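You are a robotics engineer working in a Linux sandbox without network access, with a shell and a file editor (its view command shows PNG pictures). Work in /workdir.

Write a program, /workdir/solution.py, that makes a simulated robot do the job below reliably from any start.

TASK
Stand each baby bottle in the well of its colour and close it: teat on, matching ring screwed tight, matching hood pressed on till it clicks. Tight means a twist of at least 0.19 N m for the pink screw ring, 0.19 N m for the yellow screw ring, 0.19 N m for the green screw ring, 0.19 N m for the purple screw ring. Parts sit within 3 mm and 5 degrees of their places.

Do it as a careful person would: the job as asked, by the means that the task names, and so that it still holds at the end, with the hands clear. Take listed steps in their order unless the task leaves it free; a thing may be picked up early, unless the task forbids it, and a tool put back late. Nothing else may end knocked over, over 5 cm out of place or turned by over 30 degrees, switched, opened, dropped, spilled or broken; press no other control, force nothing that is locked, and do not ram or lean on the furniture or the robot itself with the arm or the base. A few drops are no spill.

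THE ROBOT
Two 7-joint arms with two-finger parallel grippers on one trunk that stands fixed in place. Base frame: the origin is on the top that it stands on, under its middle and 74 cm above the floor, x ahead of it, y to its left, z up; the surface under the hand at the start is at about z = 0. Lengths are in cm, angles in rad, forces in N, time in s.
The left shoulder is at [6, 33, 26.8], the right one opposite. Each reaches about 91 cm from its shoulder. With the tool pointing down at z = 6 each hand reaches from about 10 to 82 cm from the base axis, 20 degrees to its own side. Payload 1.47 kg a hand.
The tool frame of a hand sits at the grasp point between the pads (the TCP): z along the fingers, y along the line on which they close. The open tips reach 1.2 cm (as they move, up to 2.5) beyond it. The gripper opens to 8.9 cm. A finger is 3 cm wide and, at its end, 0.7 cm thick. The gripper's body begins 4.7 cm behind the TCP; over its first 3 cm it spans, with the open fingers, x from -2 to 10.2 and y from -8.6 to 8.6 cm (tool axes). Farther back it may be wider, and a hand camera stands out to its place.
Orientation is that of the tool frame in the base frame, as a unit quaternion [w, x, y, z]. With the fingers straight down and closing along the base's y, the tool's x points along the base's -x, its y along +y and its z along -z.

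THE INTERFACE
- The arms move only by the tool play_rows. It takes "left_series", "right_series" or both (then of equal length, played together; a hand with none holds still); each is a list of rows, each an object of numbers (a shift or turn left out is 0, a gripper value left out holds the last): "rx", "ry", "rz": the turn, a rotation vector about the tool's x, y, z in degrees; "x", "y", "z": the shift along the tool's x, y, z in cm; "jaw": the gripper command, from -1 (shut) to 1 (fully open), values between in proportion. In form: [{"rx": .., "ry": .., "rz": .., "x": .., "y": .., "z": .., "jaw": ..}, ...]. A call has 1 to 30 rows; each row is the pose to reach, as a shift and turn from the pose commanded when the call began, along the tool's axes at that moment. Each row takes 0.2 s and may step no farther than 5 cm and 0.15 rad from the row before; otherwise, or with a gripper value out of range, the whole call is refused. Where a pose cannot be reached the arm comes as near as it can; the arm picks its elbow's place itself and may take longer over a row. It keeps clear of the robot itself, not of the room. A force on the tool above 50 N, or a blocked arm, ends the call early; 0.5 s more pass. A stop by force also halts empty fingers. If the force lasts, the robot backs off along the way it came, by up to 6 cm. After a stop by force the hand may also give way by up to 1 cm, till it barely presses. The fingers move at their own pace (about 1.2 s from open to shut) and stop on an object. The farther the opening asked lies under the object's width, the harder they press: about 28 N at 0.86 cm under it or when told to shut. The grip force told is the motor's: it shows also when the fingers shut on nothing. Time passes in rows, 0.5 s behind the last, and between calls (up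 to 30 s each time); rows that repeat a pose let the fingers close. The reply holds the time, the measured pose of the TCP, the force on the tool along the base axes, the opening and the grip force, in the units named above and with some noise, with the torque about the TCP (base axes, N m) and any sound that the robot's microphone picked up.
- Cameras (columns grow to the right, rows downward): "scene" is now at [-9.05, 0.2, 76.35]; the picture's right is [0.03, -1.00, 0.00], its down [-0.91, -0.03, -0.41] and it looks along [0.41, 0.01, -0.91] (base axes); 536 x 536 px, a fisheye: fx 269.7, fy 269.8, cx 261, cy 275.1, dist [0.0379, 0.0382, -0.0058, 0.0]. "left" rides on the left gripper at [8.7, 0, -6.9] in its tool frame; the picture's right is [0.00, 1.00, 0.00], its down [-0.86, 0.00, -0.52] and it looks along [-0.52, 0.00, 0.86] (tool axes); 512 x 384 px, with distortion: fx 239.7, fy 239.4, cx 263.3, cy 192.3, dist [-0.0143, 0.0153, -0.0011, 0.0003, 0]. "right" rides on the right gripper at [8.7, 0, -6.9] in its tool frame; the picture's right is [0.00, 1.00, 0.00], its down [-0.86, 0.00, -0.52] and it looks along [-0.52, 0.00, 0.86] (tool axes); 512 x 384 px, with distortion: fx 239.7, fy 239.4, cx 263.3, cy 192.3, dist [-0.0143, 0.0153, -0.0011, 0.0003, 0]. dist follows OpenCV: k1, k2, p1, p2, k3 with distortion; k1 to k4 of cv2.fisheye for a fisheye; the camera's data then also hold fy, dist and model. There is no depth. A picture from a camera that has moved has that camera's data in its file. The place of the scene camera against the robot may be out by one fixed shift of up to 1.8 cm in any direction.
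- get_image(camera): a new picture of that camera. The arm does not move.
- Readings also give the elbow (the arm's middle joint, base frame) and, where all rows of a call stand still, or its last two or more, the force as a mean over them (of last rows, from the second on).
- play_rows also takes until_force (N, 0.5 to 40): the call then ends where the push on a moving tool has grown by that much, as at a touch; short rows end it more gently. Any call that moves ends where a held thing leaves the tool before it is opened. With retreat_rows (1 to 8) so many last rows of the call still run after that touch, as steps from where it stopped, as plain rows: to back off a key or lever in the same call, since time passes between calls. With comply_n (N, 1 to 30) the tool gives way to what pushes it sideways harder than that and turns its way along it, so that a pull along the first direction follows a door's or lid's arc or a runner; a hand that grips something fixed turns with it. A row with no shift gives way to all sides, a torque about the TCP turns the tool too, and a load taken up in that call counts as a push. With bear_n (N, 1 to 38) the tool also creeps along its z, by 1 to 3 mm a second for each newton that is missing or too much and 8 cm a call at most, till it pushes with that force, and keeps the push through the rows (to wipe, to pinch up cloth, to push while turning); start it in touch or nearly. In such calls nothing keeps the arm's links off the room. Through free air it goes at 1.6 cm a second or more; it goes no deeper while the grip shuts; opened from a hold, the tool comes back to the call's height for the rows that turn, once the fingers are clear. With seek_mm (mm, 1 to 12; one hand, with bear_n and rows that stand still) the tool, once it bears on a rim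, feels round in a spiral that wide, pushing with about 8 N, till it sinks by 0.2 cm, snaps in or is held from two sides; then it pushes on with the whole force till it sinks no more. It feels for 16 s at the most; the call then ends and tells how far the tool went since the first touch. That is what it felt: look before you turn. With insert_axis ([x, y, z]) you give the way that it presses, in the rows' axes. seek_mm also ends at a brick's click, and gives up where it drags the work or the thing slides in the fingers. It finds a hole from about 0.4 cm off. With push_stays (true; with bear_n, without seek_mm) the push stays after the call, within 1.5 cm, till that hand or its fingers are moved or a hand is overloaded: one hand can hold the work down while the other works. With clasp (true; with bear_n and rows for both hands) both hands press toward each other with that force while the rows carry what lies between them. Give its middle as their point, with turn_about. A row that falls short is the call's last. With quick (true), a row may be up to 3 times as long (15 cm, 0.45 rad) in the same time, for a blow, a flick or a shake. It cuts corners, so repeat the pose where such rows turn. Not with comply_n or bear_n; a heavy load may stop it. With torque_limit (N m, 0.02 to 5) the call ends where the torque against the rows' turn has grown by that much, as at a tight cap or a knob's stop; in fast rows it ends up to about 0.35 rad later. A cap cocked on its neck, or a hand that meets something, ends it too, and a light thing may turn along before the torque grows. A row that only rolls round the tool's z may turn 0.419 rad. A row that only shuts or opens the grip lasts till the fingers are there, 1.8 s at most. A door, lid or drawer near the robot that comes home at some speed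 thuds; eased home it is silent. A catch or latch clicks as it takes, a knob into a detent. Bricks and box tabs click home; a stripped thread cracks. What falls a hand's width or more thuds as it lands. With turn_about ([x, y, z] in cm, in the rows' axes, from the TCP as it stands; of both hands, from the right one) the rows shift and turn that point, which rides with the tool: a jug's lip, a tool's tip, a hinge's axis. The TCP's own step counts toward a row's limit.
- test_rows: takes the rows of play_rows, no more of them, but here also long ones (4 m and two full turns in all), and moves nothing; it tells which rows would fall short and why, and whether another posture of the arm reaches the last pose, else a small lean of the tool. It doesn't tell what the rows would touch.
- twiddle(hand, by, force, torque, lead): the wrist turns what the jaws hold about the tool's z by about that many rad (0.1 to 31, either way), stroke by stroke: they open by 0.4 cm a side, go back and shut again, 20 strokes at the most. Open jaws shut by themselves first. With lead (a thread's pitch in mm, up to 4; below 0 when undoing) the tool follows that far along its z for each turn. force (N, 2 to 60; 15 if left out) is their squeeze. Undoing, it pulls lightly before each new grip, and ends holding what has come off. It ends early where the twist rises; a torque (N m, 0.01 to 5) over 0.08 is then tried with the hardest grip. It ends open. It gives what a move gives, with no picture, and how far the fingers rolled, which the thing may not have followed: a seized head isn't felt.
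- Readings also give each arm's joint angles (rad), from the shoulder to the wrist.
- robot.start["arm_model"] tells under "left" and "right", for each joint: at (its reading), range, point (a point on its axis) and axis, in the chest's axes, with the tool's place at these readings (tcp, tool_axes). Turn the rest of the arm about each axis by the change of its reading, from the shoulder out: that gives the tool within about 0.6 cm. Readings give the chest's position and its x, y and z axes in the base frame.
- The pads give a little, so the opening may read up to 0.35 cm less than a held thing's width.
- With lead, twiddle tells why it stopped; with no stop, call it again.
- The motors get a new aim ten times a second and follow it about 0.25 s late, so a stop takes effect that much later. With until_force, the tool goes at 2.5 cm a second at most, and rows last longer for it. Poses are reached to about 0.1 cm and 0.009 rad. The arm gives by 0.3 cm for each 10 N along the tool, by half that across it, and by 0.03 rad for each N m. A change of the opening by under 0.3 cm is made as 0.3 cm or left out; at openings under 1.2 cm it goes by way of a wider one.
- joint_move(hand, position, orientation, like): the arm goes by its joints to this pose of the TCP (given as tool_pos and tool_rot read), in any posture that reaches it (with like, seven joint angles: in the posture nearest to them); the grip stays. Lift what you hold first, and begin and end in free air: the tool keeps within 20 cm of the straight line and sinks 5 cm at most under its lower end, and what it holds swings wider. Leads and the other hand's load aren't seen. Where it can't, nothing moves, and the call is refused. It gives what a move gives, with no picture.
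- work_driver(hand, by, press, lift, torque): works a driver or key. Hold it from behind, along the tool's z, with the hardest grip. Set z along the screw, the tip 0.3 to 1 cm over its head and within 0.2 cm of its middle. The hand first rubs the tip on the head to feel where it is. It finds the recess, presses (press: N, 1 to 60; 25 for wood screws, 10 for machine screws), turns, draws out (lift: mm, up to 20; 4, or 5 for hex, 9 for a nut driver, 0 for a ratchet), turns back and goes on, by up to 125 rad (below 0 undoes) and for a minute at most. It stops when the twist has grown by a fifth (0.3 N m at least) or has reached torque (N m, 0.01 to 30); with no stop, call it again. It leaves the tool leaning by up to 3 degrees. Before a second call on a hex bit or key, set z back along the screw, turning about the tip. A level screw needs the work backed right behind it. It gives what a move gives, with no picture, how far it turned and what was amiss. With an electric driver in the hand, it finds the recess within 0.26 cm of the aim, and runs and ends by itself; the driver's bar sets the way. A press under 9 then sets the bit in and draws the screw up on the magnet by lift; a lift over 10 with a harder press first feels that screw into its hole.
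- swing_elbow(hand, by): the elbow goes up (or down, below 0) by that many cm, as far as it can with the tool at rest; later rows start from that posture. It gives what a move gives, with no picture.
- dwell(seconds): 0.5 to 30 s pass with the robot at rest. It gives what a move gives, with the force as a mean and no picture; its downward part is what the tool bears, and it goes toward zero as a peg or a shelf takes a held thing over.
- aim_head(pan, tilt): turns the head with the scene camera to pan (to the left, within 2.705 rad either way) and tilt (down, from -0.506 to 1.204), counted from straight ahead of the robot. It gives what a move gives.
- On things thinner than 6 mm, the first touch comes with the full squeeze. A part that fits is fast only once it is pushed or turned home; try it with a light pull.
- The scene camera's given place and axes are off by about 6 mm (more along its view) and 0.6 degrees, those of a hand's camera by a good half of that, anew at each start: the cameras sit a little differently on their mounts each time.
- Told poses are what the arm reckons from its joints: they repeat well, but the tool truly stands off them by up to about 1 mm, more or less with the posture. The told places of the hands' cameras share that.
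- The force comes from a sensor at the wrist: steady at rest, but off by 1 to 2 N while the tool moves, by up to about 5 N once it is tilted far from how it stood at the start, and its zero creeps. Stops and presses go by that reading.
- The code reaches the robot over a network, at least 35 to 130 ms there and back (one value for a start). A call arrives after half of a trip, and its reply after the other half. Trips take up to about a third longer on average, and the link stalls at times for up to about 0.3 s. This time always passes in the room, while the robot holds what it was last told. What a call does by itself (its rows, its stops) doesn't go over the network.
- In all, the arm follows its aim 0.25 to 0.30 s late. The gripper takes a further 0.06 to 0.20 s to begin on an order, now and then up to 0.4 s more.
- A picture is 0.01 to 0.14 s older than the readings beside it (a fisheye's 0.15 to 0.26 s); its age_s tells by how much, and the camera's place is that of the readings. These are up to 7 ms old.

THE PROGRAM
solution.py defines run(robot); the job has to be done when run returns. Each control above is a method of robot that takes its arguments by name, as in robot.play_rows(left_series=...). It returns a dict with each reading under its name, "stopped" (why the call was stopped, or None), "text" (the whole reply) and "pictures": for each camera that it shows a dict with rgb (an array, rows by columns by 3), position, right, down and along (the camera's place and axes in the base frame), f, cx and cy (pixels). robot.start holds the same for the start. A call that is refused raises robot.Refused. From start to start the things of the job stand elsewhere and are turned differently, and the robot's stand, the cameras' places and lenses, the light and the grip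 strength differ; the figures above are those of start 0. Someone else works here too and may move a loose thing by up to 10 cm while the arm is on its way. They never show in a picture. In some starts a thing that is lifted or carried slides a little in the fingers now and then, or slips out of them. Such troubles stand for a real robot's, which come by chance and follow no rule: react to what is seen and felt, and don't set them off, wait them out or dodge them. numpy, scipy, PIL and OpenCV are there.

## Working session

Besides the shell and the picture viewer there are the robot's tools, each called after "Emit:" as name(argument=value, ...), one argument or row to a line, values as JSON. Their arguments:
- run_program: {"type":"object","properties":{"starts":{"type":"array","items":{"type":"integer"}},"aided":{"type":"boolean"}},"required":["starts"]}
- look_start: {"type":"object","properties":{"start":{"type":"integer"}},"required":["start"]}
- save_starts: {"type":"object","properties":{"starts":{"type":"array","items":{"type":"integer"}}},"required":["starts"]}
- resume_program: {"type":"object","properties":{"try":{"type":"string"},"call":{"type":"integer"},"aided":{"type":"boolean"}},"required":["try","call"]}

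Start 0 reads:
time_s: 0.0
left_tool_pos: [36.39, 14.5, 32.15]
left_tool_rot: [-0.001, 0.001, 1.0, 0.001]
left_ft_force: [0.0, 0.0, 0.0]
left_torque: [0.0, 0.0, 0.0]
left_grip_width: 8.89
left_grip_force: 0.0
left_joint angles: [1.072, -0.464, -0.415, 2.175, -0.185, 1.403, -2.414]
left_elbow: [3.61, 41.82, 55.1]
right_tool_pos: [40.66, -22.1, 25.89]
right_tool_rot: [-0.001, 0.001, 1.0, -0.001]
right_ft_force: [0.0, 0.0, 0.0]
right_torque: [0.0, 0.0, 0.0]
right_grip_width: 8.89
right_grip_force: 0.1
right_joint angles: [1.356, -0.627, -0.855, 2.299, -0.475, 1.318, -2.405]
right_elbow: [6.8, -47.9, 52.6]
chest position: [0.01, -0.02, 26.79]
chest axes: [[1.0, -0.0002, 0.0], [0.0002, 1.0, 0.0], [0.0, 0.0, 1.0]]
head pan, tilt: [0.03, 1.148]
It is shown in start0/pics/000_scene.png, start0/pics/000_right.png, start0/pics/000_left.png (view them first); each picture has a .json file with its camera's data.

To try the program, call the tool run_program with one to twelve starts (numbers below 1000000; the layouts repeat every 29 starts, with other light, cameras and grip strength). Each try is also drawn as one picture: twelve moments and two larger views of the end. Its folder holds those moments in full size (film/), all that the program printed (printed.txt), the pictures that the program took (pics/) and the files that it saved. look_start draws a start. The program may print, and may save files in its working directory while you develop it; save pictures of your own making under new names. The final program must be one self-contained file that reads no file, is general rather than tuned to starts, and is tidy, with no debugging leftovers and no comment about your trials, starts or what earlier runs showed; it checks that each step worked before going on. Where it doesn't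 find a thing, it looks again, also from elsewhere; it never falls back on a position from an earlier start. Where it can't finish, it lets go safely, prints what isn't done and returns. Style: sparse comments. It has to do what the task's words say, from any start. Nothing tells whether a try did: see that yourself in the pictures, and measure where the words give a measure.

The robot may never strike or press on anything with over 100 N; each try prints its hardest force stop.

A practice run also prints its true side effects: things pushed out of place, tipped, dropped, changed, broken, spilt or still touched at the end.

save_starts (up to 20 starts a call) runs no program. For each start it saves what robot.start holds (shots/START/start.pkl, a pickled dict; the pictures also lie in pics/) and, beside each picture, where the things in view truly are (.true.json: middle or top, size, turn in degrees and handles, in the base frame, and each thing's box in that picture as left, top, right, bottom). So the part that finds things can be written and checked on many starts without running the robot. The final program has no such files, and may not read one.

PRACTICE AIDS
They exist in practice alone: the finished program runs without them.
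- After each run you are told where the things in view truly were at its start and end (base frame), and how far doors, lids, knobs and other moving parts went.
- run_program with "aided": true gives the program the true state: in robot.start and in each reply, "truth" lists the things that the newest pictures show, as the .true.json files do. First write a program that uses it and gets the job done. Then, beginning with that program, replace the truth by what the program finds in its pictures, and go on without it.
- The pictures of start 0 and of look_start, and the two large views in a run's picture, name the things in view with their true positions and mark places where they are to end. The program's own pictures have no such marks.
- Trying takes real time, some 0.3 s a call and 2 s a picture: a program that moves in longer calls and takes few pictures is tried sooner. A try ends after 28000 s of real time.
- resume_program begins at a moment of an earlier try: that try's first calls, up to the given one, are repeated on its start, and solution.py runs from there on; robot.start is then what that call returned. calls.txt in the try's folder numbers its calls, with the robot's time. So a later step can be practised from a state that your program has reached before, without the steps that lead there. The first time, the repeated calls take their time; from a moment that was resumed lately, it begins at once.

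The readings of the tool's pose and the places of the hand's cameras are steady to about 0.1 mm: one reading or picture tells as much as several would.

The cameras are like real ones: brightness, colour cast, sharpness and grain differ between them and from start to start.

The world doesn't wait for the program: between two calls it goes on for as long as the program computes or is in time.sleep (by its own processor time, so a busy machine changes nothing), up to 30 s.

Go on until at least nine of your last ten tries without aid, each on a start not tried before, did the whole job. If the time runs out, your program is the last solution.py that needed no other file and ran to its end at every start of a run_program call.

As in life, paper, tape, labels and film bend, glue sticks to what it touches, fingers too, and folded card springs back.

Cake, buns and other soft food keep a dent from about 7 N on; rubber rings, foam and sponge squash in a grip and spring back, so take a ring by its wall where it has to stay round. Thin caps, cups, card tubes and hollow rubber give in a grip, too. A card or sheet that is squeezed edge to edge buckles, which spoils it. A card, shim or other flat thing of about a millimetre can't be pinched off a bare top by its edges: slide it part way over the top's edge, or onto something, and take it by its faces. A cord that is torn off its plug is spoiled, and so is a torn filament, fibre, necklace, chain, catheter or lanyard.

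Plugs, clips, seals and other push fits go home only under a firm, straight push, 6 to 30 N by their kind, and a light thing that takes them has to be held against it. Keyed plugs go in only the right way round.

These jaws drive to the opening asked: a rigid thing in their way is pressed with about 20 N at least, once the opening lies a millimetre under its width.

```bash
cd /workdir; ls -laR . | head -50; cat start0/pics/*.json; nproc; python3 -V; python3 -c "import cv2, scipy, numpy; print(cv2.__version__, scipy.__version__, numpy.__version__)"; pip list 2>/dev/null
```

```text
.:
total 16
drwxr-xr-x  4 agent agent 4096 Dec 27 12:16 .
drwxr-xr-x 22 root  root  4096 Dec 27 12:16 ..
drwxr-xr-x  2 agent agent 4096 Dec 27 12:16 pics
drwxr-xr-x  3 agent agent 4096 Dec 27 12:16 start0

./pics:
total 8
drwxr-xr-x 2 agent agent 4096 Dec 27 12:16 .
drwxr-xr-x 4 agent agent 4096 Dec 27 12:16 ..

./start0:
total 12
drwxr-xr-x 3 agent agent 4096 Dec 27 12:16 .
drwxr-xr-x 4 agent agent 4096 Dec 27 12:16 ..
drwxr-xr-x 2 agent agent 4096 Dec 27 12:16 pics

./start0/pics:
total 960
drwxr-xr-x 2 agent agent   4096 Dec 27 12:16 .
drwxr-xr-x 3 agent agent   4096 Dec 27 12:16 ..
-rw-r--r-- 1 agent agent    268 Jan  1  1970 000_left.json
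-rw-r--r-- 1 agent agent 271435 Jan  1  1970 000_left.png
-rw-r--r-- 1 agent agent    274 Jan  1  1970 000_right.json
-rw-r--r-- 1 agent agent 261962 Jan  1  1970 000_right.png
-rw-r--r-- 1 agent agent    265 Jan  1  1970 000_scene.json
-rw-r--r-- 1 agent agent 423323 Jan  1  1970 000_scene.png
{"position": [27.66, 14.47, 39.0], "right": [0.0009, 1.0, 0.0011], "down": [0.856, -0.0014, 0.5171], "along": [0.5171, 0.0005, -0.856], "f": 239.7, "cx": 263.3, "cy": 192.3, "fy": 239.4, "dist": [-0.0143, 0.0153, -0.0011, 0.0003, 0], "model": "radial", "age_s": 0.036}{"position": [31.98, -22.09, 32.81], "right": [0.0029, 1.0, -0.0022], "down": [0.8565, -0.0013, 0.5162], "along": [0.5162, -0.0033, -0.8565], "f": 239.7, "cx": 263.3, "cy": 192.3, "fy": 239.4, "dist": [-0.0143, 0.0153, -0.0011, 0.0003, 0], "model": "radial", "age_s": 0.019}{"position": [-9.05, 0.2, 76.35], "right": [0.0295, -0.9996, 0.0], "down": [-0.9114, -0.0269, -0.4106], "along": [0.4104, 0.0121, -0.9118], "f": 269.7, "cx": 261.0, "cy": 275.1, "fy": 269.8, "dist": [0.0379, 0.0382, -0.0058, 0.0], "model": "fisheye", "age_s": 0.24}2
Python 3.13.15
4.12.0 1.16.1 2.3.5
```

View /workdir/start0/pics/000_scene.png

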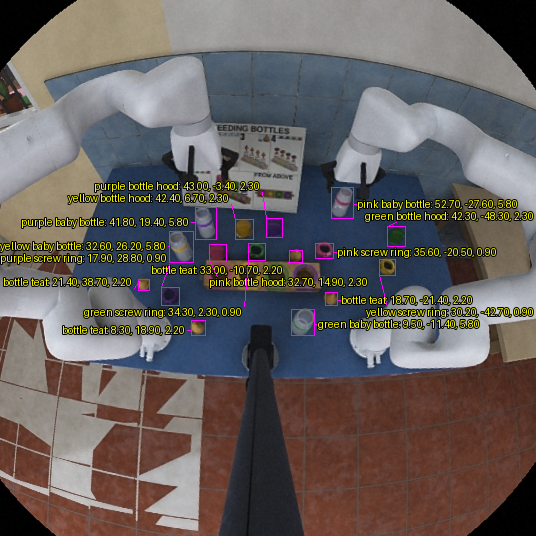

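View /workdir/start0/pics/000_right.png

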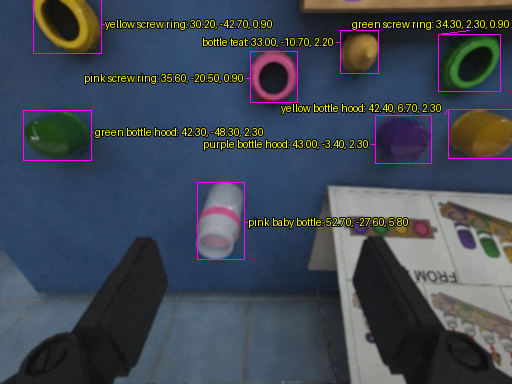

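View /workdir/start0/pics/000_left.png

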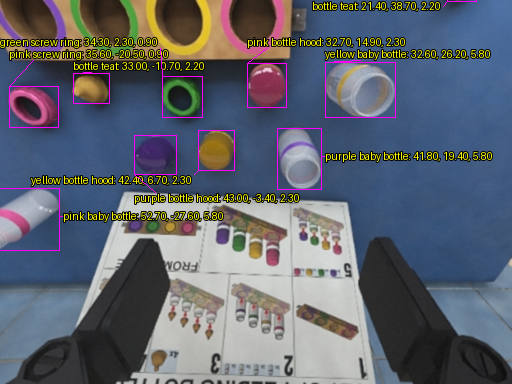

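Emit:
save_starts(
  starts=[0,1,2,3,4,5,6,7,8,9,10,11,12,13,14],
)

```text
shots/0: start.pkl, pics/000_scene.true.json, pics/000_right.true.json, pics/000_left.true.json
shots/1: start.pkl, pics/000_scene.true.json, pics/000_right.true.json, pics/000_left.true.json
shots/2: start.pkl, pics/000_scene.true.json, pics/000_right.true.json, pics/000_left.true.json
shots/3: start.pkl, pics/000_scene.true.json, pics/000_right.true.json, pics/000_left.true.json
shots/4: start.pkl, pics/000_scene.true.json, pics/000_right.true.json, pics/000_left.true.json
shots/5: start.pkl, pics/000_scene.true.json, pics/000_right.true.json, pics/000_left.true.json
shots/6: start.pkl, pics/000_scene.true.json, pics/000_right.true.json, pics/000_left.true.json
shots/7: start.pkl, pics/000_scene.true.json, pics/000_right.true.json, pics/000_left.true.json
shots/8: start.pkl, pics/000_scene.true.json, pics/000_right.true.json, pics/000_left.true.json
shots/9: start.pkl, pics/000_scene.true.json, pics/000_right.true.json, pics/000_left.true.json
shots/10: start.pkl, pics/000_scene.true.json, pics/000_right.true.json, pics/000_left.true.json
shots/11: start.pkl, pics/000_scene.true.json, pics/000_right.true.json, pics/000_left.true.json
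shots/12: start.pkl, pics/000_scene.true.json, pics/000_right.true.json, pics/000_left.true.json
shots/13: start.pkl, pics/000_scene.true.json, pics/000_right.true.json, pics/000_left.true.json
shots/14: start.pkl, pics/000_scene.true.json, pics/000_right.true.json, pics/000_left.true.json
```

Emit:
look_start(
  start=1,
)

```text
time_s: 0.0
left_tool_pos: [42.18, 35.01, 29.77]
left_tool_rot: [0.0, -0.001, 1.0, 0.0]
left_ft_force: [0.0, 0.0, 0.0]
left_torque: [0.0, 0.0, 0.0]
left_grip_width: 8.87
left_grip_force: 0.2
left_joint angles: [-0.888, -0.529, 0.663, 2.217, 0.323, 1.368, 2.782]
left_elbow: [1.41, 22.31, 54.2]
right_tool_pos: [50.49, -0.78, 32.79]
right_tool_rot: [0.0, 0.001, 1.0, 0.0]
right_ft_force: [0.0, 0.0, 0.0]
right_torque: [0.0, 0.0, 0.0]
right_grip_width: 8.87
right_grip_force: 0.0
right_joint angles: [0.288, 0.271, 0.41, 1.438, -0.108, 1.456, -2.443]
right_elbow: [17.4, -27.5, 53.71]
chest position: [-0.0, 0.01, 26.8]
chest axes: [[1.0, -0.0002, 0.0], [0.0002, 1.0, 0.0], [0.0, 0.0, 1.0]]
head pan, tilt: [0.314, 0.963]
pictures: runs/002_start1/pics/000_scene.png, runs/002_start1/pics/000_right.png, runs/002_start1/pics/000_left.png
```

```bash
cd /workdir; cat shots/0/pics/000_scene.true.json; echo; python3 -c "
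import pickle
d=pickle.load(open('shots/0/start.pkl','rb'))
for k,v in d.items():
    if k=='pictures':
        for c,p in v.items(): print(c,{a:(b if a!='rgb' else b.shape) for a,b in p.items()})
    else: print(k,repr(v))
"
```

```text
{"time_s": 0.0, "things": [{"name": "pink baby bottle", "centre": [52.7, -27.6, 5.8], "size": [5.4, 5.4, 11.6], "yaw": 43.0, "tilt": 0, "foot_top_z": [0.0, 11.6], "box": [331, 187, 353, 218]}, {"name": "bottle teat", "centre": [21.4, 38.7, 2.2], "size": [4.2, 4.2, 4.3], "yaw": -135.0, "tilt": 0, "foot_top_z": [0.0, 4.3], "box": [138, 279, 149, 290]}, {"name": "yellow baby bottle", "centre": [32.6, 26.2, 5.8], "size": [5.4, 5.4, 11.6], "yaw": -28.0, "tilt": 0, "foot_top_z": [0.0, 11.6], "box": [169, 231, 193, 262]}, {"name": "bottle teat", "centre": [18.7, -21.4, 2.2], "size": [4.2, 4.2, 4.3], "yaw": -134.0, "tilt": 0, "foot_top_z": [0.0, 4.3], "box": [325, 292, 337, 305]}, {"name": "green baby bottle", "centre": [9.5, -11.4, 5.8], "size": [5.4, 5.4, 11.6], "yaw": 1.0, "tilt": 0, "foot_top_z": [0.0, 11.6], "box": [291, 309, 314, 335]}, {"name": "bottle teat", "centre": [33.0, -10.7, 2.2], "size": [4.2, 4.2, 4.3], "yaw": -52.0, "tilt": 0, "foot_top_z": [0.0, 4.3], "box": [289, 250, 302, 262]}, {"name": "purple baby bottle", "centre": [41.8, 19.4, 5.8], "size": [5.4, 5.4, 11.6], "yaw": 0.0, "tilt": 0, "foot_top_z": [0.0, 11.6], "box": [195, 207, 216, 239]}, {"name": "bottle teat", "centre": [8.3, 18.9, 2.2], "size": [4.2, 4.2, 4.3], "yaw": 135.0, "tilt": 0, "foot_top_z": [0.0, 4.3], "box": [191, 320, 205, 335]}, {"name": "pink screw ring", "centre": [35.6, -20.5, 0.9], "size": [5.6, 5.6, 1.8], "yaw": 109.0, "tilt": 0, "foot_top_z": [0.0, 1.9], "box": [315, 243, 333, 258]}, {"name": "pink bottle hood", "centre": [32.7, 14.9, 2.3], "size": [5.6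, 5.6, 4.5], "yaw": -77.0, "tilt": 0, "foot_top_z": [0.0, 4.5], "box": [209, 244, 226, 261]}, {"name": "yellow screw ring", "centre": [30.2, -42.7, 0.9], "size": [5.6, 5.6, 1.8], "yaw": 113.0, "tilt": 0, "foot_top_z": [0.0, 1.9], "box": [379, 259, 395, 275]}, {"name": "yellow bottle hood", "centre": [42.4, 6.7, 2.3], "size": [5.6, 5.6, 4.5], "yaw": -77.0, "tilt": 0, "foot_top_z": [0.0, 4.5], "box": [235, 219, 253, 239]}, {"name": "green screw ring", "centre": [34.3, 2.3, 0.9], "size": [5.6, 5.6, 1.8], "yaw": -90.0, "tilt": 0, "foot_top_z": [0.0, 1.9], "box": [248, 243, 265, 260]}, {"name": "green bottle hood", "centre": [42.3, -48.3, 2.3], "size": [5.6, 5.6, 4.5], "yaw": 76.0, "tilt": 0, "foot_top_z": [0.0, 4.5], "box": [387, 226, 405, 246]}, {"name": "purple screw ring", "centre": [17.9, 28.8, 0.9], "size": [5.6, 5.6, 1.8], "yaw": 16.0, "tilt": 0, "foot_top_z": [0.0, 1.9], "box": [161, 287, 179, 305]}, {"name": "purple bottle hood", "centre": [43.0, -3.4, 2.3], "size": [5.6, 5.6, 4.5], "yaw": -75.0, "tilt": 0, "foot_top_z": [0.0, 4.5], "box": [266, 218, 282, 237]}]}
stopped None
text 'time_s: 0.0\nleft_tool_pos: [36.39, 14.5, 32.15]\nleft_tool_rot: [-0.001, 0.001, 1.0, 0.001]\nleft_ft_force: [0.0, 0.0, 0.0]\nleft_torque: [0.0, 0.0, 0.0]\nleft_grip_width: 8.89\nleft_grip_force: 0.0\nleft_joint angles: [1.072, -0.464, -0.415, 2.175, -0.185, 1.403, -2.414]\nleft_elbow: [3.61, 41.82, 55.1]\nright_tool_pos: [40.66, -22.1, 25.89]\nright_tool_rot: [-0.001, 0.001, 1.0, -0.001]\nright_ft_force: [0.0, 0.0, 0.0]\nright_torque: [0.0, 0.0, 0.0]\nright_grip_width: 8.89\nright_grip_force: 0.1\nright_joint angles: [1.356, -0.627, -0.855, 2.299, -0.475, 1.318, -2.405]\nright_elbow: [6.8, -47.9, 52.6]\nchest position: [0.01, -0.02, 26.79]\nchest axes: [[1.0, -0.0002, 0.0], [0.0002, 1.0,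 0.0], [0.0, 0.0, 1.0]]\nhead pan, tilt: [0.03, 1.148]'
time_s 0.0
left_tool_pos [36.39, 14.5, 32.15]
left_tool_rot [-0.001, 0.001, 1.0, 0.001]
left_ft_force [0.0, 0.0, 0.0]
left_torque [0.0, 0.0, 0.0]
left_grip_width 8.89
left_grip_force 0.0
left_joint angles [1.072, -0.464, -0.415, 2.175, -0.185, 1.403, -2.414]
left_elbow [3.61, 41.82, 55.1]
right_tool_pos [40.66, -22.1, 25.89]
right_tool_rot [-0.001, 0.001, 1.0, -0.001]
right_ft_force [0.0, 0.0, 0.0]
right_torque [0.0, 0.0, 0.0]
right_grip_width 8.89
right_grip_force 0.1
right_joint angles [1.356, -0.627, -0.855, 2.299, -0.475, 1.318, -2.405]
right_elbow [6.8, -47.9, 52.6]
chest position [0.01, -0.02, 26.79]
chest axes [[1.0, -0.0002, 0.0], [0.0002, 1.0, 0.0], [0.0, 0.0, 1.0]]
head pan, tilt [0.03, 1.148]
scene {'position': array([-9.05,  0.2 , 76.35]), 'right': array([ 0.0295, -0.9996,  0.    ]), 'down': array([-0.9114, -0.0269, -0.4106]), 'along': array([ 0.4104,  0.0121, -0.9118]), 'f': 269.7, 'cx': 261.0, 'cy': 275.1, 'fy': 269.8, 'dist': array([ 0.0379,  0.0382, -0.0058,  0.    ]), 'model': 'fisheye', 'age_s': 0.24, 'rgb': (536, 536, 3)}
right {'position': array([ 31.98, -22.09,  32.81]), 'right': array([ 0.0029,  1.    , -0.0022]), 'down': array([ 0.8565, -0.0013,  0.5162]), 'along': array([ 0.5162, -0.0033, -0.8565]), 'f': 239.7, 'cx': 263.3, 'cy': 192.3, 'fy': 239.4, 'dist': array([-0.0143,  0.0153, -0.0011,  0.0003,  0.    ]), 'model': 'radial', 'age_s': 0.019, 'rgb': (384, 512, 3)}
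left {'position': array([27.66, 14.47, 39.  ]), 'right': array([9.0e-04, 1.0e+00, 1.1e-03]), 'down': array([ 0.856 , -0.0014,  0.5171]), 'along': array([ 5.171e-01,  5.000e-04, -8.560e-01]), 'f': 239.7, 'cx': 263.3, 'cy': 192.3, 'fy': 239.4, 'dist': array([-0.0143,  0.0153, -0.0011,  0.0003,  0.    ]), 'model': 'radial', 'age_s': 0.036, 'rgb': (384, 512, 3)}
arm_model {'left': {'at': [1.0725, -0.46496, -0.41539, 2.17451, -0.1857, 1.40255, -2.41344], 'range': [[-3.05433, 3.05433], [-2.02458, 2.05949], [-3.05433, 3.05433], [-0.05236, 3.15905], [-3.05433, 3.05433], [-1.65806, 3.10669], [-3.05433, 3.05433]], 'point': [[6.0, 33.0, 0.0], [6.0, 33.0, 0.0], [-0.28, 44.54, 26.19], [3.63, 41.78, 28.35], [30.73, 19.51, 30.04], [30.73, 19.51, 30.04], [36.39, 14.47, 20.32]], 'axis': [[0.0, 0.0, -1.0], [0.8784, 0.478, 0.0], [0.2143, -0.3938, -0.8939], [0.6313, 0.7542, -0.1809], [-0.7353, 0.6562, 0.1697], [0.666, 0.746, 0.0011], [0.001, -0.0023, 1.0]], 'slides': [False, False, False, False, False, False, False], 'tcp': [36.37, 14.5, 5.35], 'tool_axes': [[-1.0, 0.0007, 0.0011], [0.0007, 1.0, 0.0023], [-0.001, 0.0023, -1.0]]}, 'right': {'at': [1.35595, -0.62692, -0.85539, 2.2993, -0.47473, 1.31825, -2.40489], 'range': [[-3.05433, 3.05433], [-2.02458, 2.05949], [-3.05433, 3.05433], [-0.05236, 3.15905], [-3.05433, 3.05433], [-1.65806, 3.10669], [-3.05433, 3.05433]], 'point': [[6.0, -33.0, 0.0], [6.0, -33.0, 0.0], [2.34, -49.79, 23.73], [6.8, -47.91, 25.75], [35.06, -27.16, 23.79], [35.06, -27.16, 23.79], [40.68, -22.08, 14.07]], 'axis': [[0.0, 0.0, 1.0], [-0.977, 0.2132, 0.0], [-0.1251, -0.5732, 0.8098], [-0.5105, 0.7371, 0.4428], [0.7181, 0.6487, -0.252], [-0.6702, 0.7421, 0.0005], [-0.002, -0.0011, -1.0]], 'slides': [False, False, False, False, False, False, False], 'tcp': [40.65, -22.1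, -0.91], 'tool_axes': [[-1.0, 0.0022, 0.002], [0.0022, 1.0, -0.0011], [-0.002, -0.0011, -1.0]]}}
```

Emit:
save_starts(
  starts=[15,16,17,18,19,20,21,22,23,24,25,26,27,28],
)

```text
shots/15: start.pkl, pics/000_scene.true.json, pics/000_right.true.json, pics/000_left.true.json
shots/16: start.pkl, pics/000_scene.true.json, pics/000_right.true.json, pics/000_left.true.json
shots/17: start.pkl, pics/000_scene.true.json, pics/000_right.true.json, pics/000_left.true.json
shots/18: start.pkl, pics/000_scene.true.json, pics/000_right.true.json, pics/000_left.true.json
shots/19: start.pkl, pics/000_scene.true.json, pics/000_right.true.json, pics/000_left.true.json
shots/20: start.pkl, pics/000_scene.true.json, pics/000_right.true.json, pics/000_left.true.json
shots/21: start.pkl, pics/000_scene.true.json, pics/000_right.true.json, pics/000_left.true.json
shots/22: start.pkl, pics/000_scene.true.json, pics/000_right.true.json, pics/000_left.true.json
shots/23: start.pkl, pics/000_scene.true.json, pics/000_right.true.json, pics/000_left.true.json
shots/24: start.pkl, pics/000_scene.true.json, pics/000_right.true.json, pics/000_left.true.json
shots/25: start.pkl, pics/000_scene.true.json, pics/000_right.true.json, pics/000_left.true.json
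shots/26: start.pkl, pics/000_scene.true.json, pics/000_right.true.json, pics/000_left.true.json
shots/27: start.pkl, pics/000_scene.true.json, pics/000_right.true.json, pics/000_left.true.json
shots/28: start.pkl, pics/000_scene.true.json, pics/000_right.true.json, pics/000_left.true.json
```

View /workdir/runs/002_start1/pics/000_scene.png

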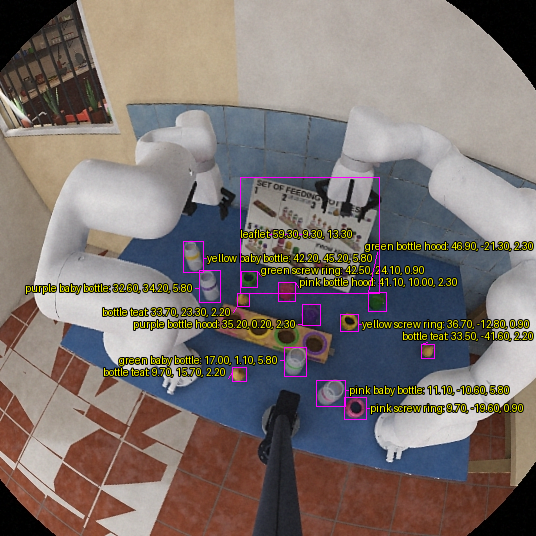

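```bash
cd /workdir; cat > summ.py <<'E'
import json,glob,pickle,collections
import numpy as np
sizes=collections.defaultdict(set)
for s in range(29):
    T={}
    for c in ['scene','left','right']:
        for t in json.load(open(f'shots/{s}/pics/000_{c}.true.json'))['things']:
            T[(t['name'],tuple(t['centre']))]=t
    d=pickle.load(open(f'shots/{s}/start.pkl','rb'))
    print('==',s,len(T),d['left_tool_pos'],d['right_tool_pos'],d['head pan, tilt'],d['pictures']['scene']['position'])
    print('   '+'; '.join(f"{k[0].replace('baby ','').replace('bottle h','h').replace('screw ','').replace('bottle t','t')} {t['centre'][0]:.0f},{t['centre'][1]:.0f}" for k,t in sorted(T.items()) ))
    for k,t in T.items(): sizes[k[0].split()[-1]].add((tuple(t['size']),t['tilt'],tuple(t['foot_top_z'])))
for k,v in sizes.items(): print(k,v)
E
python3 summ.py
```

```text
== 0 16 [36.39, 14.5, 32.15] [40.66, -22.1, 25.89] [0.03, 1.148] [-9.05  0.2  76.35]
   teat 8,19; teat 19,-21; teat 21,39; teat 33,-11; green bottle 10,-11; green hood 42,-48; green ring 34,2; pink bottle 53,-28; pink hood 33,15; pink ring 36,-20; purple bottle 42,19; purple hood 43,-3; purple ring 18,29; yellow bottle 33,26; yellow hood 42,7; yellow ring 30,-43
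== 1 16 [42.18, 35.01, 29.77] [50.49, -0.78, 32.79] [0.314, 0.963] [-7.87  2.65 77.77]
   teat 10,16; teat 34,-42; teat 34,23; green bottle 17,1; green hood 47,-21; green ring 42,24; leaflet 59,9; pink bottle 11,-11; pink hood 41,10; pink ring 10,-20; purple bottle 33,34; purple hood 35,0; purple ring 25,45; yellow bottle 42,45; yellow hood 29,57; yellow ring 37,-13
== 2 16 [37.32, 11.97, 32.8] [41.85, -19.81, 29.84] [0.103, 1.101] [-8.66  0.75 76.67]
   teat 18,-0; teat 40,17; teat 40,34; teat 47,-31; green bottle 42,-19; green hood 20,-45; green ring 4,20; pink bottle 36,-2; pink hood 18,8; pink ring 38,-52; purple bottle 39,7; purple hood 40,-11; purple ring 18,29; yellow bottle 50,41; yellow hood 32,39; yellow ring 16,-23
== 3 16 [46.14, 3.63, 25.49] [28.06, -66.36, 27.45] [0.077, 0.932] [-7.23  0.67 78.05]
   teat 8,-23; teat 30,29; teat 36,-37; teat 37,8; green bottle 36,-48; green hood 28,-36; green ring 38,0; pink bottle 34,-26; pink hood 7,20; pink ring 55,-28; purple bottle 46,-5; purple hood 39,-14; purple ring 22,32; yellow bottle 32,16; yellow hood 46,32; yellow ring 10,-14
== 4 16 [36.14, 53.01, 35.76] [38.82, 4.85, 32.53] [0.119, 1.134] [-8.96  0.84 76.44]
   teat 18,-3; teat 37,20; teat 43,60; teat 46,24; green bottle 35,-16; green hood 37,-30; green ring 33,55; leaflet 62,24; pink bottle 43,5; pink hood 19,44; pink ring 45,-13; purple bottle 37,41; purple hood 35,1; yellow bottle 18,20; yellow hood 45,51; yellow ring 12,-13
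== 5 16 [37.61, 10.87, 31.92] [38.14, -26.31, 30.31] [0.131, 1.201] [-9.6   0.85 75.99]
   teat 25,-22; teat 29,-47; teat 32,20; teat 36,1; green bottle 56,-29; green hood 30,-36; green ring 9,-13; pink bottle 42,-11; pink hood 44,5; pink ring 42,-33; purple bottle 40,24; purple hood 34,-20; purple ring 18,36; yellow bottle 16,26; yellow hood 35,36; yellow ring 19,-35
== 6 16 [41.51, 20.44, 25.05] [44.86, -11.6, 28.72] [0.293, 0.824] [-6.85  2.77 79.04]
   teat 8,22; teat 10,1; teat 20,-16; teat 40,15; green bottle 31,-10; green hood 12,-10; green ring 35,24; pink bottle 39,-26; pink hood 43,32; pink ring 28,-29; purple bottle 42,-4; purple hood 33,-2; purple ring 26,37; yellow bottle 42,48; yellow hood 29,52; yellow ring 44,-40
== 7 16 [33.54, 31.87, 34.89] [46.22, -1.66, 31.13] [0.243, 1.131] [-9.1   1.7  76.46]
   teat 11,23; teat 35,-19; teat 37,-9; teat 48,62; green bottle 24,-17; green hood 12,-23; green ring 38,34; leaflet 61,20; pink bottle 37,26; pink hood 32,47; pink ring 44,-22; purple bottle 33,6; purple hood 44,4; yellow bottle 12,56; yellow hood 46,50; yellow ring 21,-7
== 8 16 [38.77, 5.6, 33.25] [37.62, -26.88, 29.76] [-0.234, 0.951] [-7.59 -2.01 77.88]
   teat 22,-41; teat 32,19; teat 33,-7; teat 38,6; green bottle 32,-31; green hood 49,-36; green ring 10,8; pink bottle 31,-46; pink hood 42,-12; pink ring 40,-44; purple bottle 40,14; purple hood 43,-3; purple ring 14,25; yellow bottle 30,11; yellow hood 36,29; yellow ring 49,-54
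== 9 16 [51.7, -1.53, 25.78] [48.06, -40.39, 31.87] [0.035, 1.201] [-9.55  0.23 76.  ]
   teat 16,-4; teat 34,-54; teat 35,-0; teat 43,-20; green bottle 29,-37; green hood 6,-21; green ring 33,-10; leaflet 60,-4; pink bottle 43,-28; pink hood 37,16; pink ring 20,-40; purple bottle 45,-6; purple hood 42,-44; purple ring 29,31; yellow bottle 8,8; yellow hood 42,29
== 10 16 [37.67, 10.65, 33.42] [54.93, -32.99, 17.85] [-0.401, 1.201] [-10.06  -2.52  76.  ]
   teat 19,23; teat 28,-24; teat 34,3; teat 46,-17; green bottle 18,-34; green hood 11,-16; green ring 43,8; leaflet 61,-5; pink bottle 37,-17; pink hood 15,7; pink ring 49,-32; purple bottle 42,-8; purple ring 24,31; yellow bottle 44,17; yellow hood 45,27; yellow ring 40,-27
== 11 16 [39.82, 52.72, 32.01] [46.09, 3.65, 24.8] [0.386, 1.038] [-8.65  2.99 77.16]
   teat 29,70; teat 34,44; teat 34,28; teat 44,16; green bottle 37,-2; green hood 24,1; green ring 48,63; leaflet 59,35; pink bottle 13,7; pink hood 43,35; pink ring 40,-11; purple bottle 38,51; purple hood 47,9; purple ring 28,58; yellow hood 6,50; yellow ring 25,-15
== 12 16 [37.4, 11.65, 34.29] [37.87, -26.57, 29.37] [-0.389, 0.993] [-8.31 -3.15 77.53]
   teat 14,15; teat 20,-39; teat 25,43; teat 52,-35; green bottle 33,-34; green hood 43,-46; green ring 34,7; pink bottle 44,-10; pink hood 38,16; pink ring 28,-25; purple bottle 42,4; purple hood 42,-23; purple ring 16,24; yellow bottle 48,29; yellow hood 35,28; yellow ring 34,-2
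== 13 16 [37.54, 27.13, 29.48] [45.67, -7.49, 27.12] [-0.239, 1.201] [-9.73 -1.52 75.99]
   teat 31,33; teat 32,-8; teat 39,-12; teat 40,41; green bottle 30,-17; green hood 44,-24; green ring 42,-1; pink bottle 38,12; pink hood 7,22; pink ring 43,-42; purple bottle 32,26; purple hood 18,-15; purple ring 20,44; yellow bottle 42,30; yellow hood 51,45; yellow ring 23,-27
== 14 16 [38.42, 7.72, 34.84] [43.79, -26.17, 25.63] [0.068, 1.201] [-9.56  0.44 75.99]
   teat 6,-18; teat 8,-10; teat 34,-31; teat 40,41; green bottle 18,-6; green hood 24,-39; green ring 33,3; pink bottle 46,-13; pink hood 35,13; pink ring 44,-34; purple bottle 35,-9; purple hood 35,-21; purple ring 30,41; yellow bottle 20,36; yellow hood 38,29; yellow ring 34,-43
== 15 16 [37.01, 52.28, 31.74] [38.91, 4.19, 30.07] [0.466, 1.182] [-10.07   2.98  76.12]
   teat 16,29; teat 44,36; teat 44,53; teat 44,-10; green bottle 10,11; green hood 36,18; green ring 16,20; leaflet 62,40; pink bottle 29,-10; pink ring 39,28; purple bottle 29,57; purple hood 42,6; purple ring 36,46; yellow bottle 13,66; yellow hood 46,71; yellow ring 17,0
== 16 15 [39.57, 50.39, 27.59] [45.44, 8.44, 27.16] [0.183, 1.201] [-9.65  1.19 76.  ]
   teat 26,-13; teat 42,17; teat 44,35; teat 46,-6; green bottle 42,6; green hood 26,-30; green ring 35,46; leaflet 60,24; pink bottle 18,10; pink hood 35,25; pink ring 36,-9; purple bottle 41,55; purple hood 12,-10; yellow bottle 16,25; yellow ring 38,-20
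== 17 16 [45.41, -9.04, 25.03] [40.68, -46.37, 29.08] [0.037, 1.026] [-7.97  0.29 77.25]
   teat 10,-9; teat 27,-34; teat 29,20; teat 39,-13; green hood 20,-38; green ring 12,3; leaflet 59,-10; pink bottle 40,-61; pink hood 37,5; pink ring 40,-36; purple bottle 18,-14; purple hood 39,-24; purple ring 18,19; yellow bottle 45,18; yellow hood 42,33; yellow ring 39,-50
== 18 15 [35.35, 53.29, 35.64] [45.44, 8.82, 29.91] [0.363, 1.073] [-8.87  2.71 76.88]
   teat 16,7; teat 32,-3; teat 45,31; teat 46,17; green bottle 27,-12; green hood 39,-20; green ring 35,16; leaflet 62,13; pink bottle 45,-6; pink hood 33,39; pink ring 44,7; purple bottle 42,47; purple hood 36,27; yellow hood 31,51; yellow ring 17,-20
== 19 16 [46.25, 1.1, 30.82] [54.98, -32.99, 30.9] [-0.644, 1.201] [-10.84  -3.88  75.99]
   teat 42,-11; teat 43,-3; teat 45,18; teat 46,-56; green bottle 27,-41; green hood 34,-29; green ring 44,-31; pink bottle 43,-44; pink hood 10,3; pink ring 31,-60; purple bottle 6,23; purple hood 34,-9; purple ring 31,25; yellow bottle 42,9; yellow hood 22,16; yellow ring 8,-22
== 20 14 [37.7, 42.34, 29.18] [39.01, 3.01, 31.64] [0.101, 1.002] [-7.81  0.83 77.45]
   teat 15,-16; teat 15,20; teat 32,-1; green bottle 40,4; green hood 41,-26; green ring 34,28; leaflet 63,14; pink bottle 35,15; pink ring 33,-13; purple bottle 42,45; purple hood 43,27; yellow bottle 29,42; yellow hood 44,59; yellow ring 29,-27
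== 21 15 [41.07, 49.16, 28.34] [38.72, 5.85, 33.15] [0.091, 1.037] [-8.09  0.71 77.17]
   teat 34,56; teat 34,19; teat 40,-7; teat 44,12; green bottle 43,1; green hood 32,-21; green ring 49,50; leaflet 61,16; pink bottle 43,21; pink hood 35,45; pink ring 45,-15; purple bottle 40,33; purple hood 10,-8; yellow bottle 18,15; yellow ring 25,-11
== 22 16 [44.67, 11.97, 26.94] [40.01, -23.17, 27.69] [0.246, 0.998] [-7.98  2.01 77.49]
   teat 12,-17; teat 13,4; teat 34,19; teat 35,-8; green bottle 33,-39; green hood 50,-25; green ring 33,7; pink bottle 47,-40; pink hood 44,-6; pink ring 29,-25; purple bottle 16,24; purple hood 38,-16; purple ring 44,9; yellow bottle 29,41; yellow hood 40,41; yellow ring 16,-5
== 23 16 [45.49, 24.64, 26.47] [44.59, -12.43, 27.75] [-0.386, 1.091] [-9.08 -2.81 76.75]
   teat 43,4; teat 46,-3; teat 47,-17; green bottle 34,-22; green hood 35,-31; green ring 22,38; leaflet 63,-0; pink bottle 44,-30; pink hood 34,-4; pink ring 42,-45; purple bottle 44,25; purple hood 33,-12; purple ring 44,41; yellow bottle 34,15; yellow hood 30,25; yellow ring 12,-24
== 24 16 [44.15, 13.95, 25.7] [40.58, -22.18, 27.67] [0.009, 1.079] [-8.420e+00  6.000e-02  7.685e+01]
   teat 10,8; teat 35,-24; teat 35,13; teat 48,-32; green bottle 26,-34; green hood 33,-48; green ring 35,2; leaflet 60,-1; pink bottle 18,-19; pink hood 47,32; purple bottle 43,17; purple hood 41,-12; purple ring 17,30; yellow bottle 24,41; yellow hood 38,30; yellow ring 38,-33
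== 25 16 [36.65, 52.54, 35.74] [38.65, 6.2, 32.81] [0.044, 1.112] [-8.73  0.33 76.6 ]
   teat 14,17; teat 21,-6; teat 24,-13; teat 48,43; green bottle 33,-8; green hood 35,3; green ring 36,26; leaflet 60,15; pink bottle 38,14; pink hood 35,36; pink ring 26,-25; purple bottle 32,46; purple hood 13,-10; purple ring 45,57; yellow bottle 28,56; yellow ring 42,-16
== 26 16 [39.44, 24.18, 28.57] [43.28, -16.44, 29.57] [-0.209, 0.956] [-7.59 -1.78 77.83]
   teat 3,-21; teat 5,-13; teat 18,-42; teat 22,35; green bottle 31,-2; green hood 39,-44; green ring 10,11; pink bottle 40,-28; pink hood 28,10; pink ring 32,-24; purple bottle 31,37; purple hood 40,7; purple ring 26,26; yellow bottle 46,32; yellow hood 35,23; yellow ring 29,-34
== 27 15 [40.68, 30.03, 30.1] [38.19, -8.59, 29.34] [-0.368, 1.114] [-9.22 -2.61 76.59]
   teat 34,-0; teat 35,8; teat 37,22; teat 44,-24; green bottle 47,-40; green ring 43,8; leaflet 60,5; pink bottle 18,5; pink hood 14,20; pink ring 27,-29; purple bottle 37,30; purple hood 36,-11; yellow bottle 49,41; yellow hood 37,44; yellow ring 16,-25
== 28 16 [38.42, 7.83, 34.09] [43.6, -43.16, 28.97] [-0.668, 1.201] [-10.93  -3.99  75.99]
   teat 8,13; teat 40,9; teat 43,16; teat 50,-46; green bottle 41,-34; green hood 31,-45; green ring 12,-18; leaflet 60,-20; pink bottle 42,-15; pink hood 33,3; pink ring 35,-64; purple bottle 42,-0; purple hood 32,-36; purple ring 8,23; yellow bottle 31,11; yellow hood 38,29
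bottle {((5.4, 5.4, 11.6), 0, (0.0, 11.6))}
teat {((4.2, 4.2, 4.3), 0, (0.0, 4.3))}
ring {((5.6, 5.6, 1.8), 0, (0.0, 1.9))}
hood {((5.6, 5.6, 4.5), 0, (0.0, 4.5))}
leaflet {((42.0, 19.3, 26.5), 0, (0.0, 26.5))}
```

```bash
cd /workdir; mkdir -p v; cat > mont.py <<'E'
import cv2,sys,numpy as np
def mont(files,out,cols,scale=1,crop=None):
    ims=[]
    for f in files:
        im=cv2.imread(f) if isinstance(f,str) else f
        if crop: im=im[crop[1]:crop[3],crop[0]:crop[2]]
        im=cv2.resize(im,None,fx=scale,fy=scale,interpolation=cv2.INTER_CUBIC if scale>1 else cv2.INTER_AREA)
        if isinstance(f,str): cv2.putText(im,f[-28:],(3,12),0,0.4,(0,255,255),1)
        ims.append(im)
    h=max(i.shape[0] for i in ims);w=max(i.shape[1] for i in ims)
    rows=(len(ims)+cols-1)//cols
    M=np.zeros((rows*h,cols*w,3),np.uint8)
    for k,i in enumerate(ims): M[k//cols*h:k//cols*h+i.shape[0],k%cols*w:k%cols*w+i.shape[1]]=i
    cv2.imwrite(out,M)
if __name__=='__main__':
    mont(sys.argv[4:],sys.argv[1],int(sys.argv[2]),float(sys.argv[3]))
E
python3 -c "
from mont import *
mont([f'shots/{s}/pics/000_scene.png' for s in [2,3,4,5,9,11]],'v/a.png',3,1.25,(20,60,520,460))
mont([f'shots/{s}/pics/000_left.png' for s in [0,2]],'v/b.png',2,1.9)
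"; ls shots/0/pics
```

```text
000_left.json
000_left.png
000_left.true.json
000_right.json
000_right.png
000_right.true.json
000_scene.json
000_scene.png
000_scene.true.json
```

View /workdir/v/a.png

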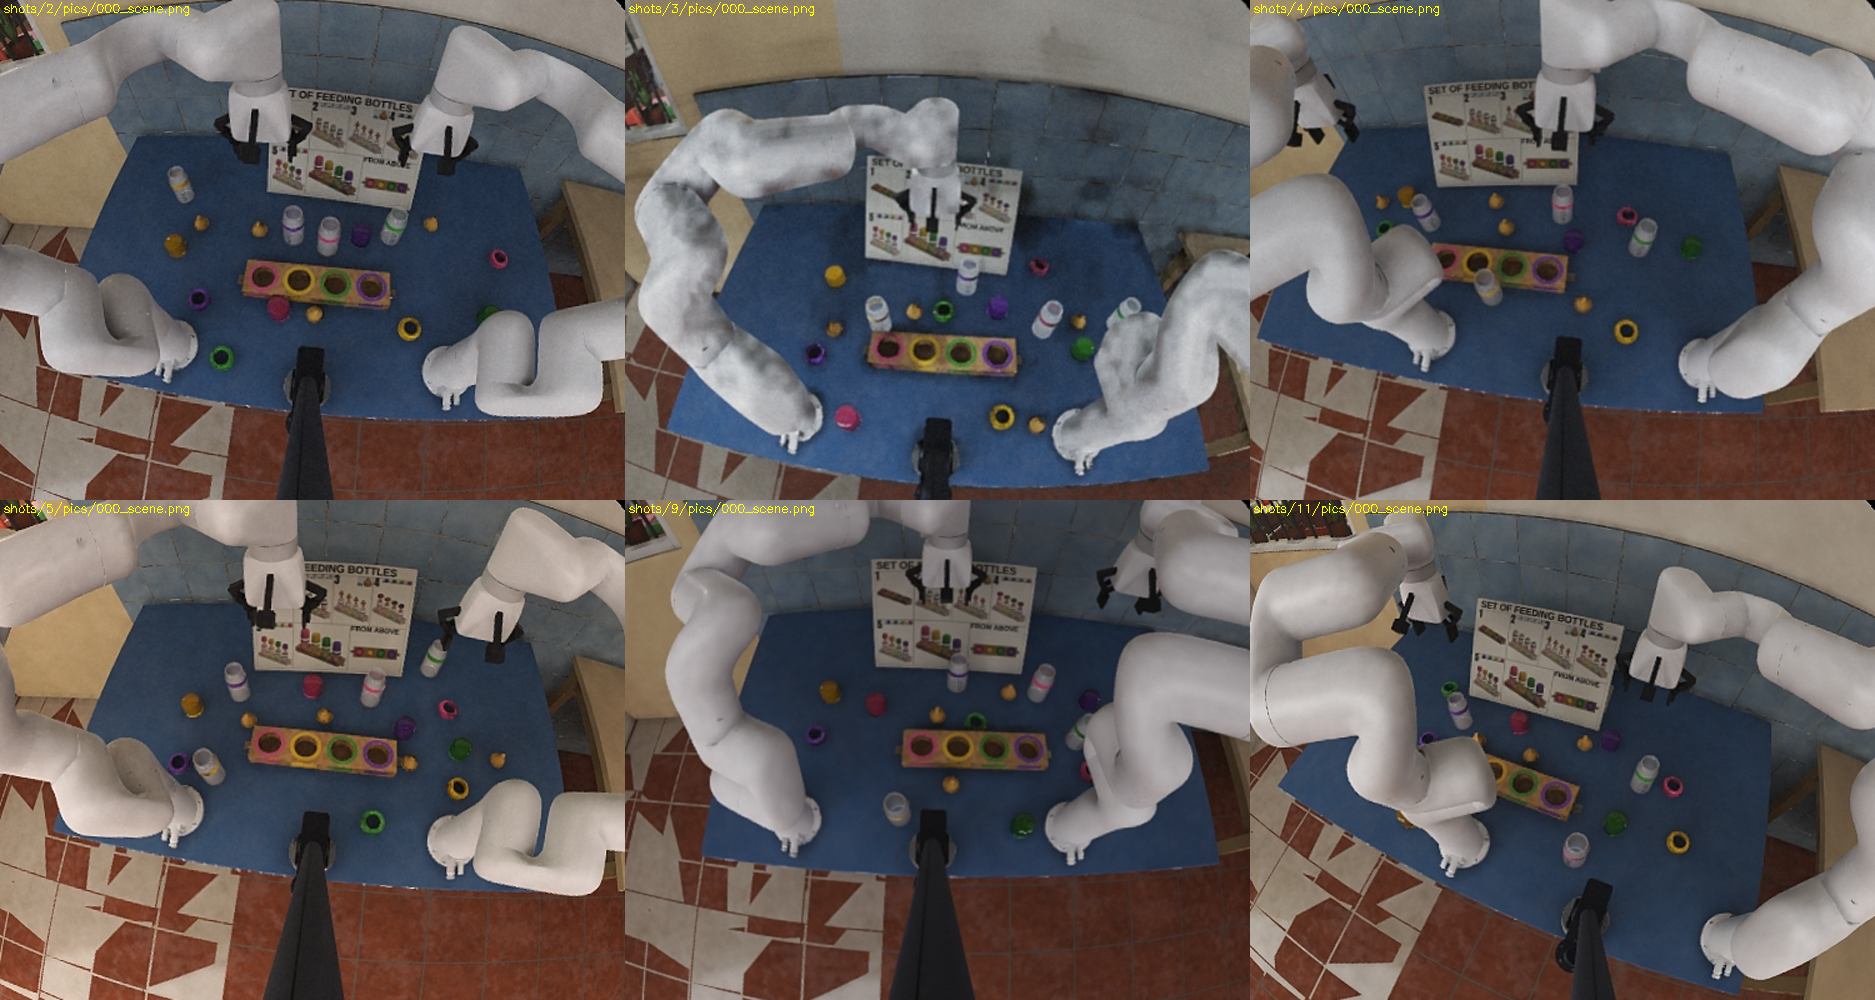

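View /workdir/v/b.png

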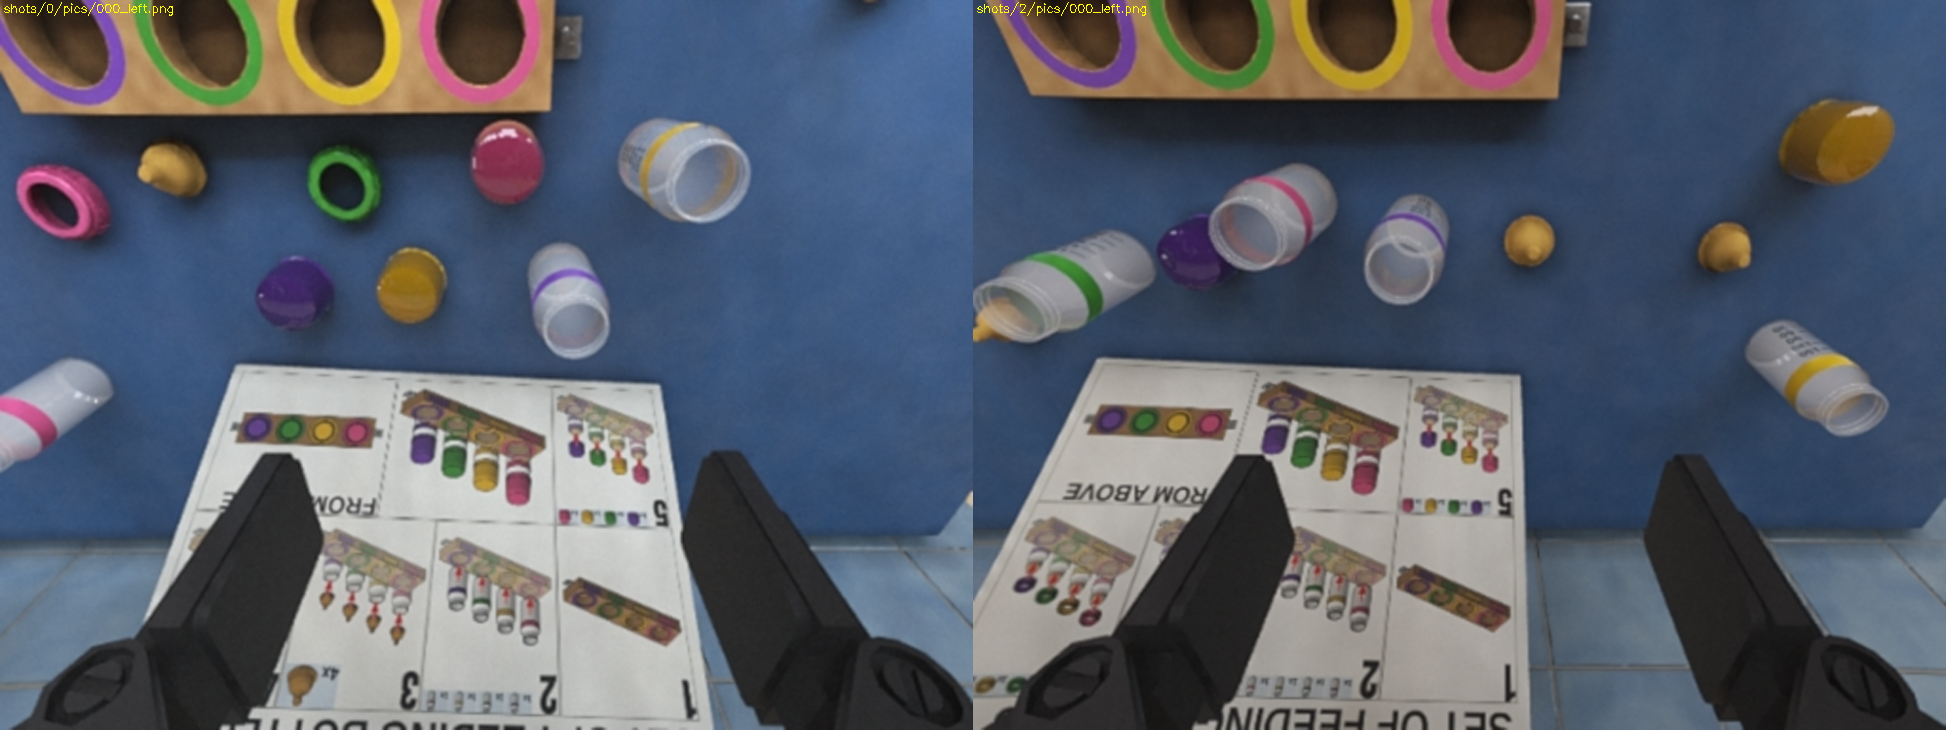

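```bash
cd /workdir; cat > lib0.py <<'E'
import numpy as np, cv2, pickle, json
from scipy.spatial.transform import Rotation as Rot

def quat_R(q): return Rot.from_quat([q[1],q[2],q[3],q[0]]).as_matrix()
def R_quat(R):
    q=Rot.from_matrix(R).as_quat(); return [float(q[3]),float(q[0]),float(q[1]),float(q[2])]
def down(yaw,pitch=0):
    # yaw: direction of the tool's x (camera side), degrees; pitch>0 turns the fingers away from the camera side
    a=np.radians(yaw); x=np.array([np.cos(a),np.sin(a),0]); z=np.array([0,0,-1.]); R=np.c_[x,np.cross(z,x),z]
    return R@Rot.from_rotvec([0,-np.radians(pitch),0]).as_matrix()
class B:
    def __init__(s,robot):
        s.r=robot; s.last=dict(robot.start); s.cmd={}; s.n=0
        for h in('left','right'): s.sync(h)
    def sync(s,h): s.cmd[h]=(np.array(s.last[h+'_tool_pos']),quat_R(s.last[h+'_tool_rot']))
    def pose(s,h): return np.array(s.last[h+'_tool_pos']),quat_R(s.last[h+'_tool_rot'])
    def call(s,name,**k):
        r=getattr(s.r,name)(**k); s.last.update(r); s.rep=r; return r
    def move(s,h,p=None,R=None,jaw=None,step=4.0,hold=0,**k):
        p0,R0=s.cmd[h]; p=p0 if p is None else np.array(p,float); R=R0 if R is None else R
        rv=Rot.from_matrix(R0.T@R).as_rotvec(); d=R0.T@(p-p0)
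        n=max(1,int(np.ceil(max(np.linalg.norm(d)/step,np.linalg.norm(rv)/0.14))))
        rows=[]
        for i in list(range(1,n+1))+[n]*hold:
            a=d*i/n; b=np.degrees(rv)*i/n
            row=dict(x=a[0],y=a[1],z=a[2],rx=b[0],ry=b[1],rz=b[2]); row={u:float(v) for u,v in row.items()}
            if jaw is not None: row['jaw']=float(jaw)
            rows.append(row)
        r=s.call('play_rows',**{h+'_series':rows},**k)
        if r['stopped'] or k: s.sync(h)
        else: s.cmd[h]=(p,R)
        return r
    def jm(s,h,p,R,**k):
        r=s.call('joint_move',hand=h,position=[float(v) for v in p],orientation=R_quat(R),**k); s.cmd[h]=(np.array(p,float),R); return r
    def img(s,c):
        r=s.call('get_image',camera=c); return r['pictures'][c]
    def show(s,h,tag=''):
        l=s.last; print(tag,'t',l['time_s'],'p',l[h+'_tool_pos'],'q',l[h+'_tool_rot'],'F',l[h+'_ft_force'],'T',l[h+'_torque'],'w',l[h+'_grip_width'],l[h+'_grip_force'],'J',l[h+'_joint angles'],'stop',l['stopped'])
    def extra(s):
        print('   >>',[x for x in s.rep['text'].split('\n') if not x.startswith(('left_','right_','chest','head','time_s'))])
E
cat > mk.sh <<'E'
#!/bin/bash
cat lib0.py $1 > solution.py
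E
chmod +x mk.sh
cat > e1.py <<'E'
def run(robot):
    b=B(robot)
    print([a for a in dir(robot) if not a.startswith('_')])
    print(robot.start.keys()); print(robot.start.get('truth'))
    r=b.move('left',[36,14.5,30]); print(r.keys(), r['pictures'].keys()); print(r['text'])
    r=b.move('left',[26,10,22],down(180)); b.show('left'); b.img('left'); print(b.rep['text']); print(b.rep.get('truth'))
    r=b.move('left',[44,3,22],down(180,25)); b.show('left'); b.img('left')
    r=b.move('left',[26,3,14],down(180)); b.show('left'); b.img('left')
    r=b.move('left',[32.6,26.2,20],down(180)); b.show('left'); b.img('left')
    r=b.move('right',[35.6,-20.5,8],down(180)); b.show('right'); b.img('right')
    r=b.move('right',[33,-12,12],down(180)); b.show('right'); b.img('right')
    r=b.move('right',[42.3,-48.3,10],down(180)); b.show('right'); b.img('right')
    b.img('scene')
    print(robot.test_rows(right_series=[dict(x=30,y=0,z=0),dict(x=36,y=10,z=0)]))
    print(robot.test_rows(right_series=[dict(x=-60,y=0,z=0)]))
E
./mk.sh e1.py
```

```text
(no output)
```

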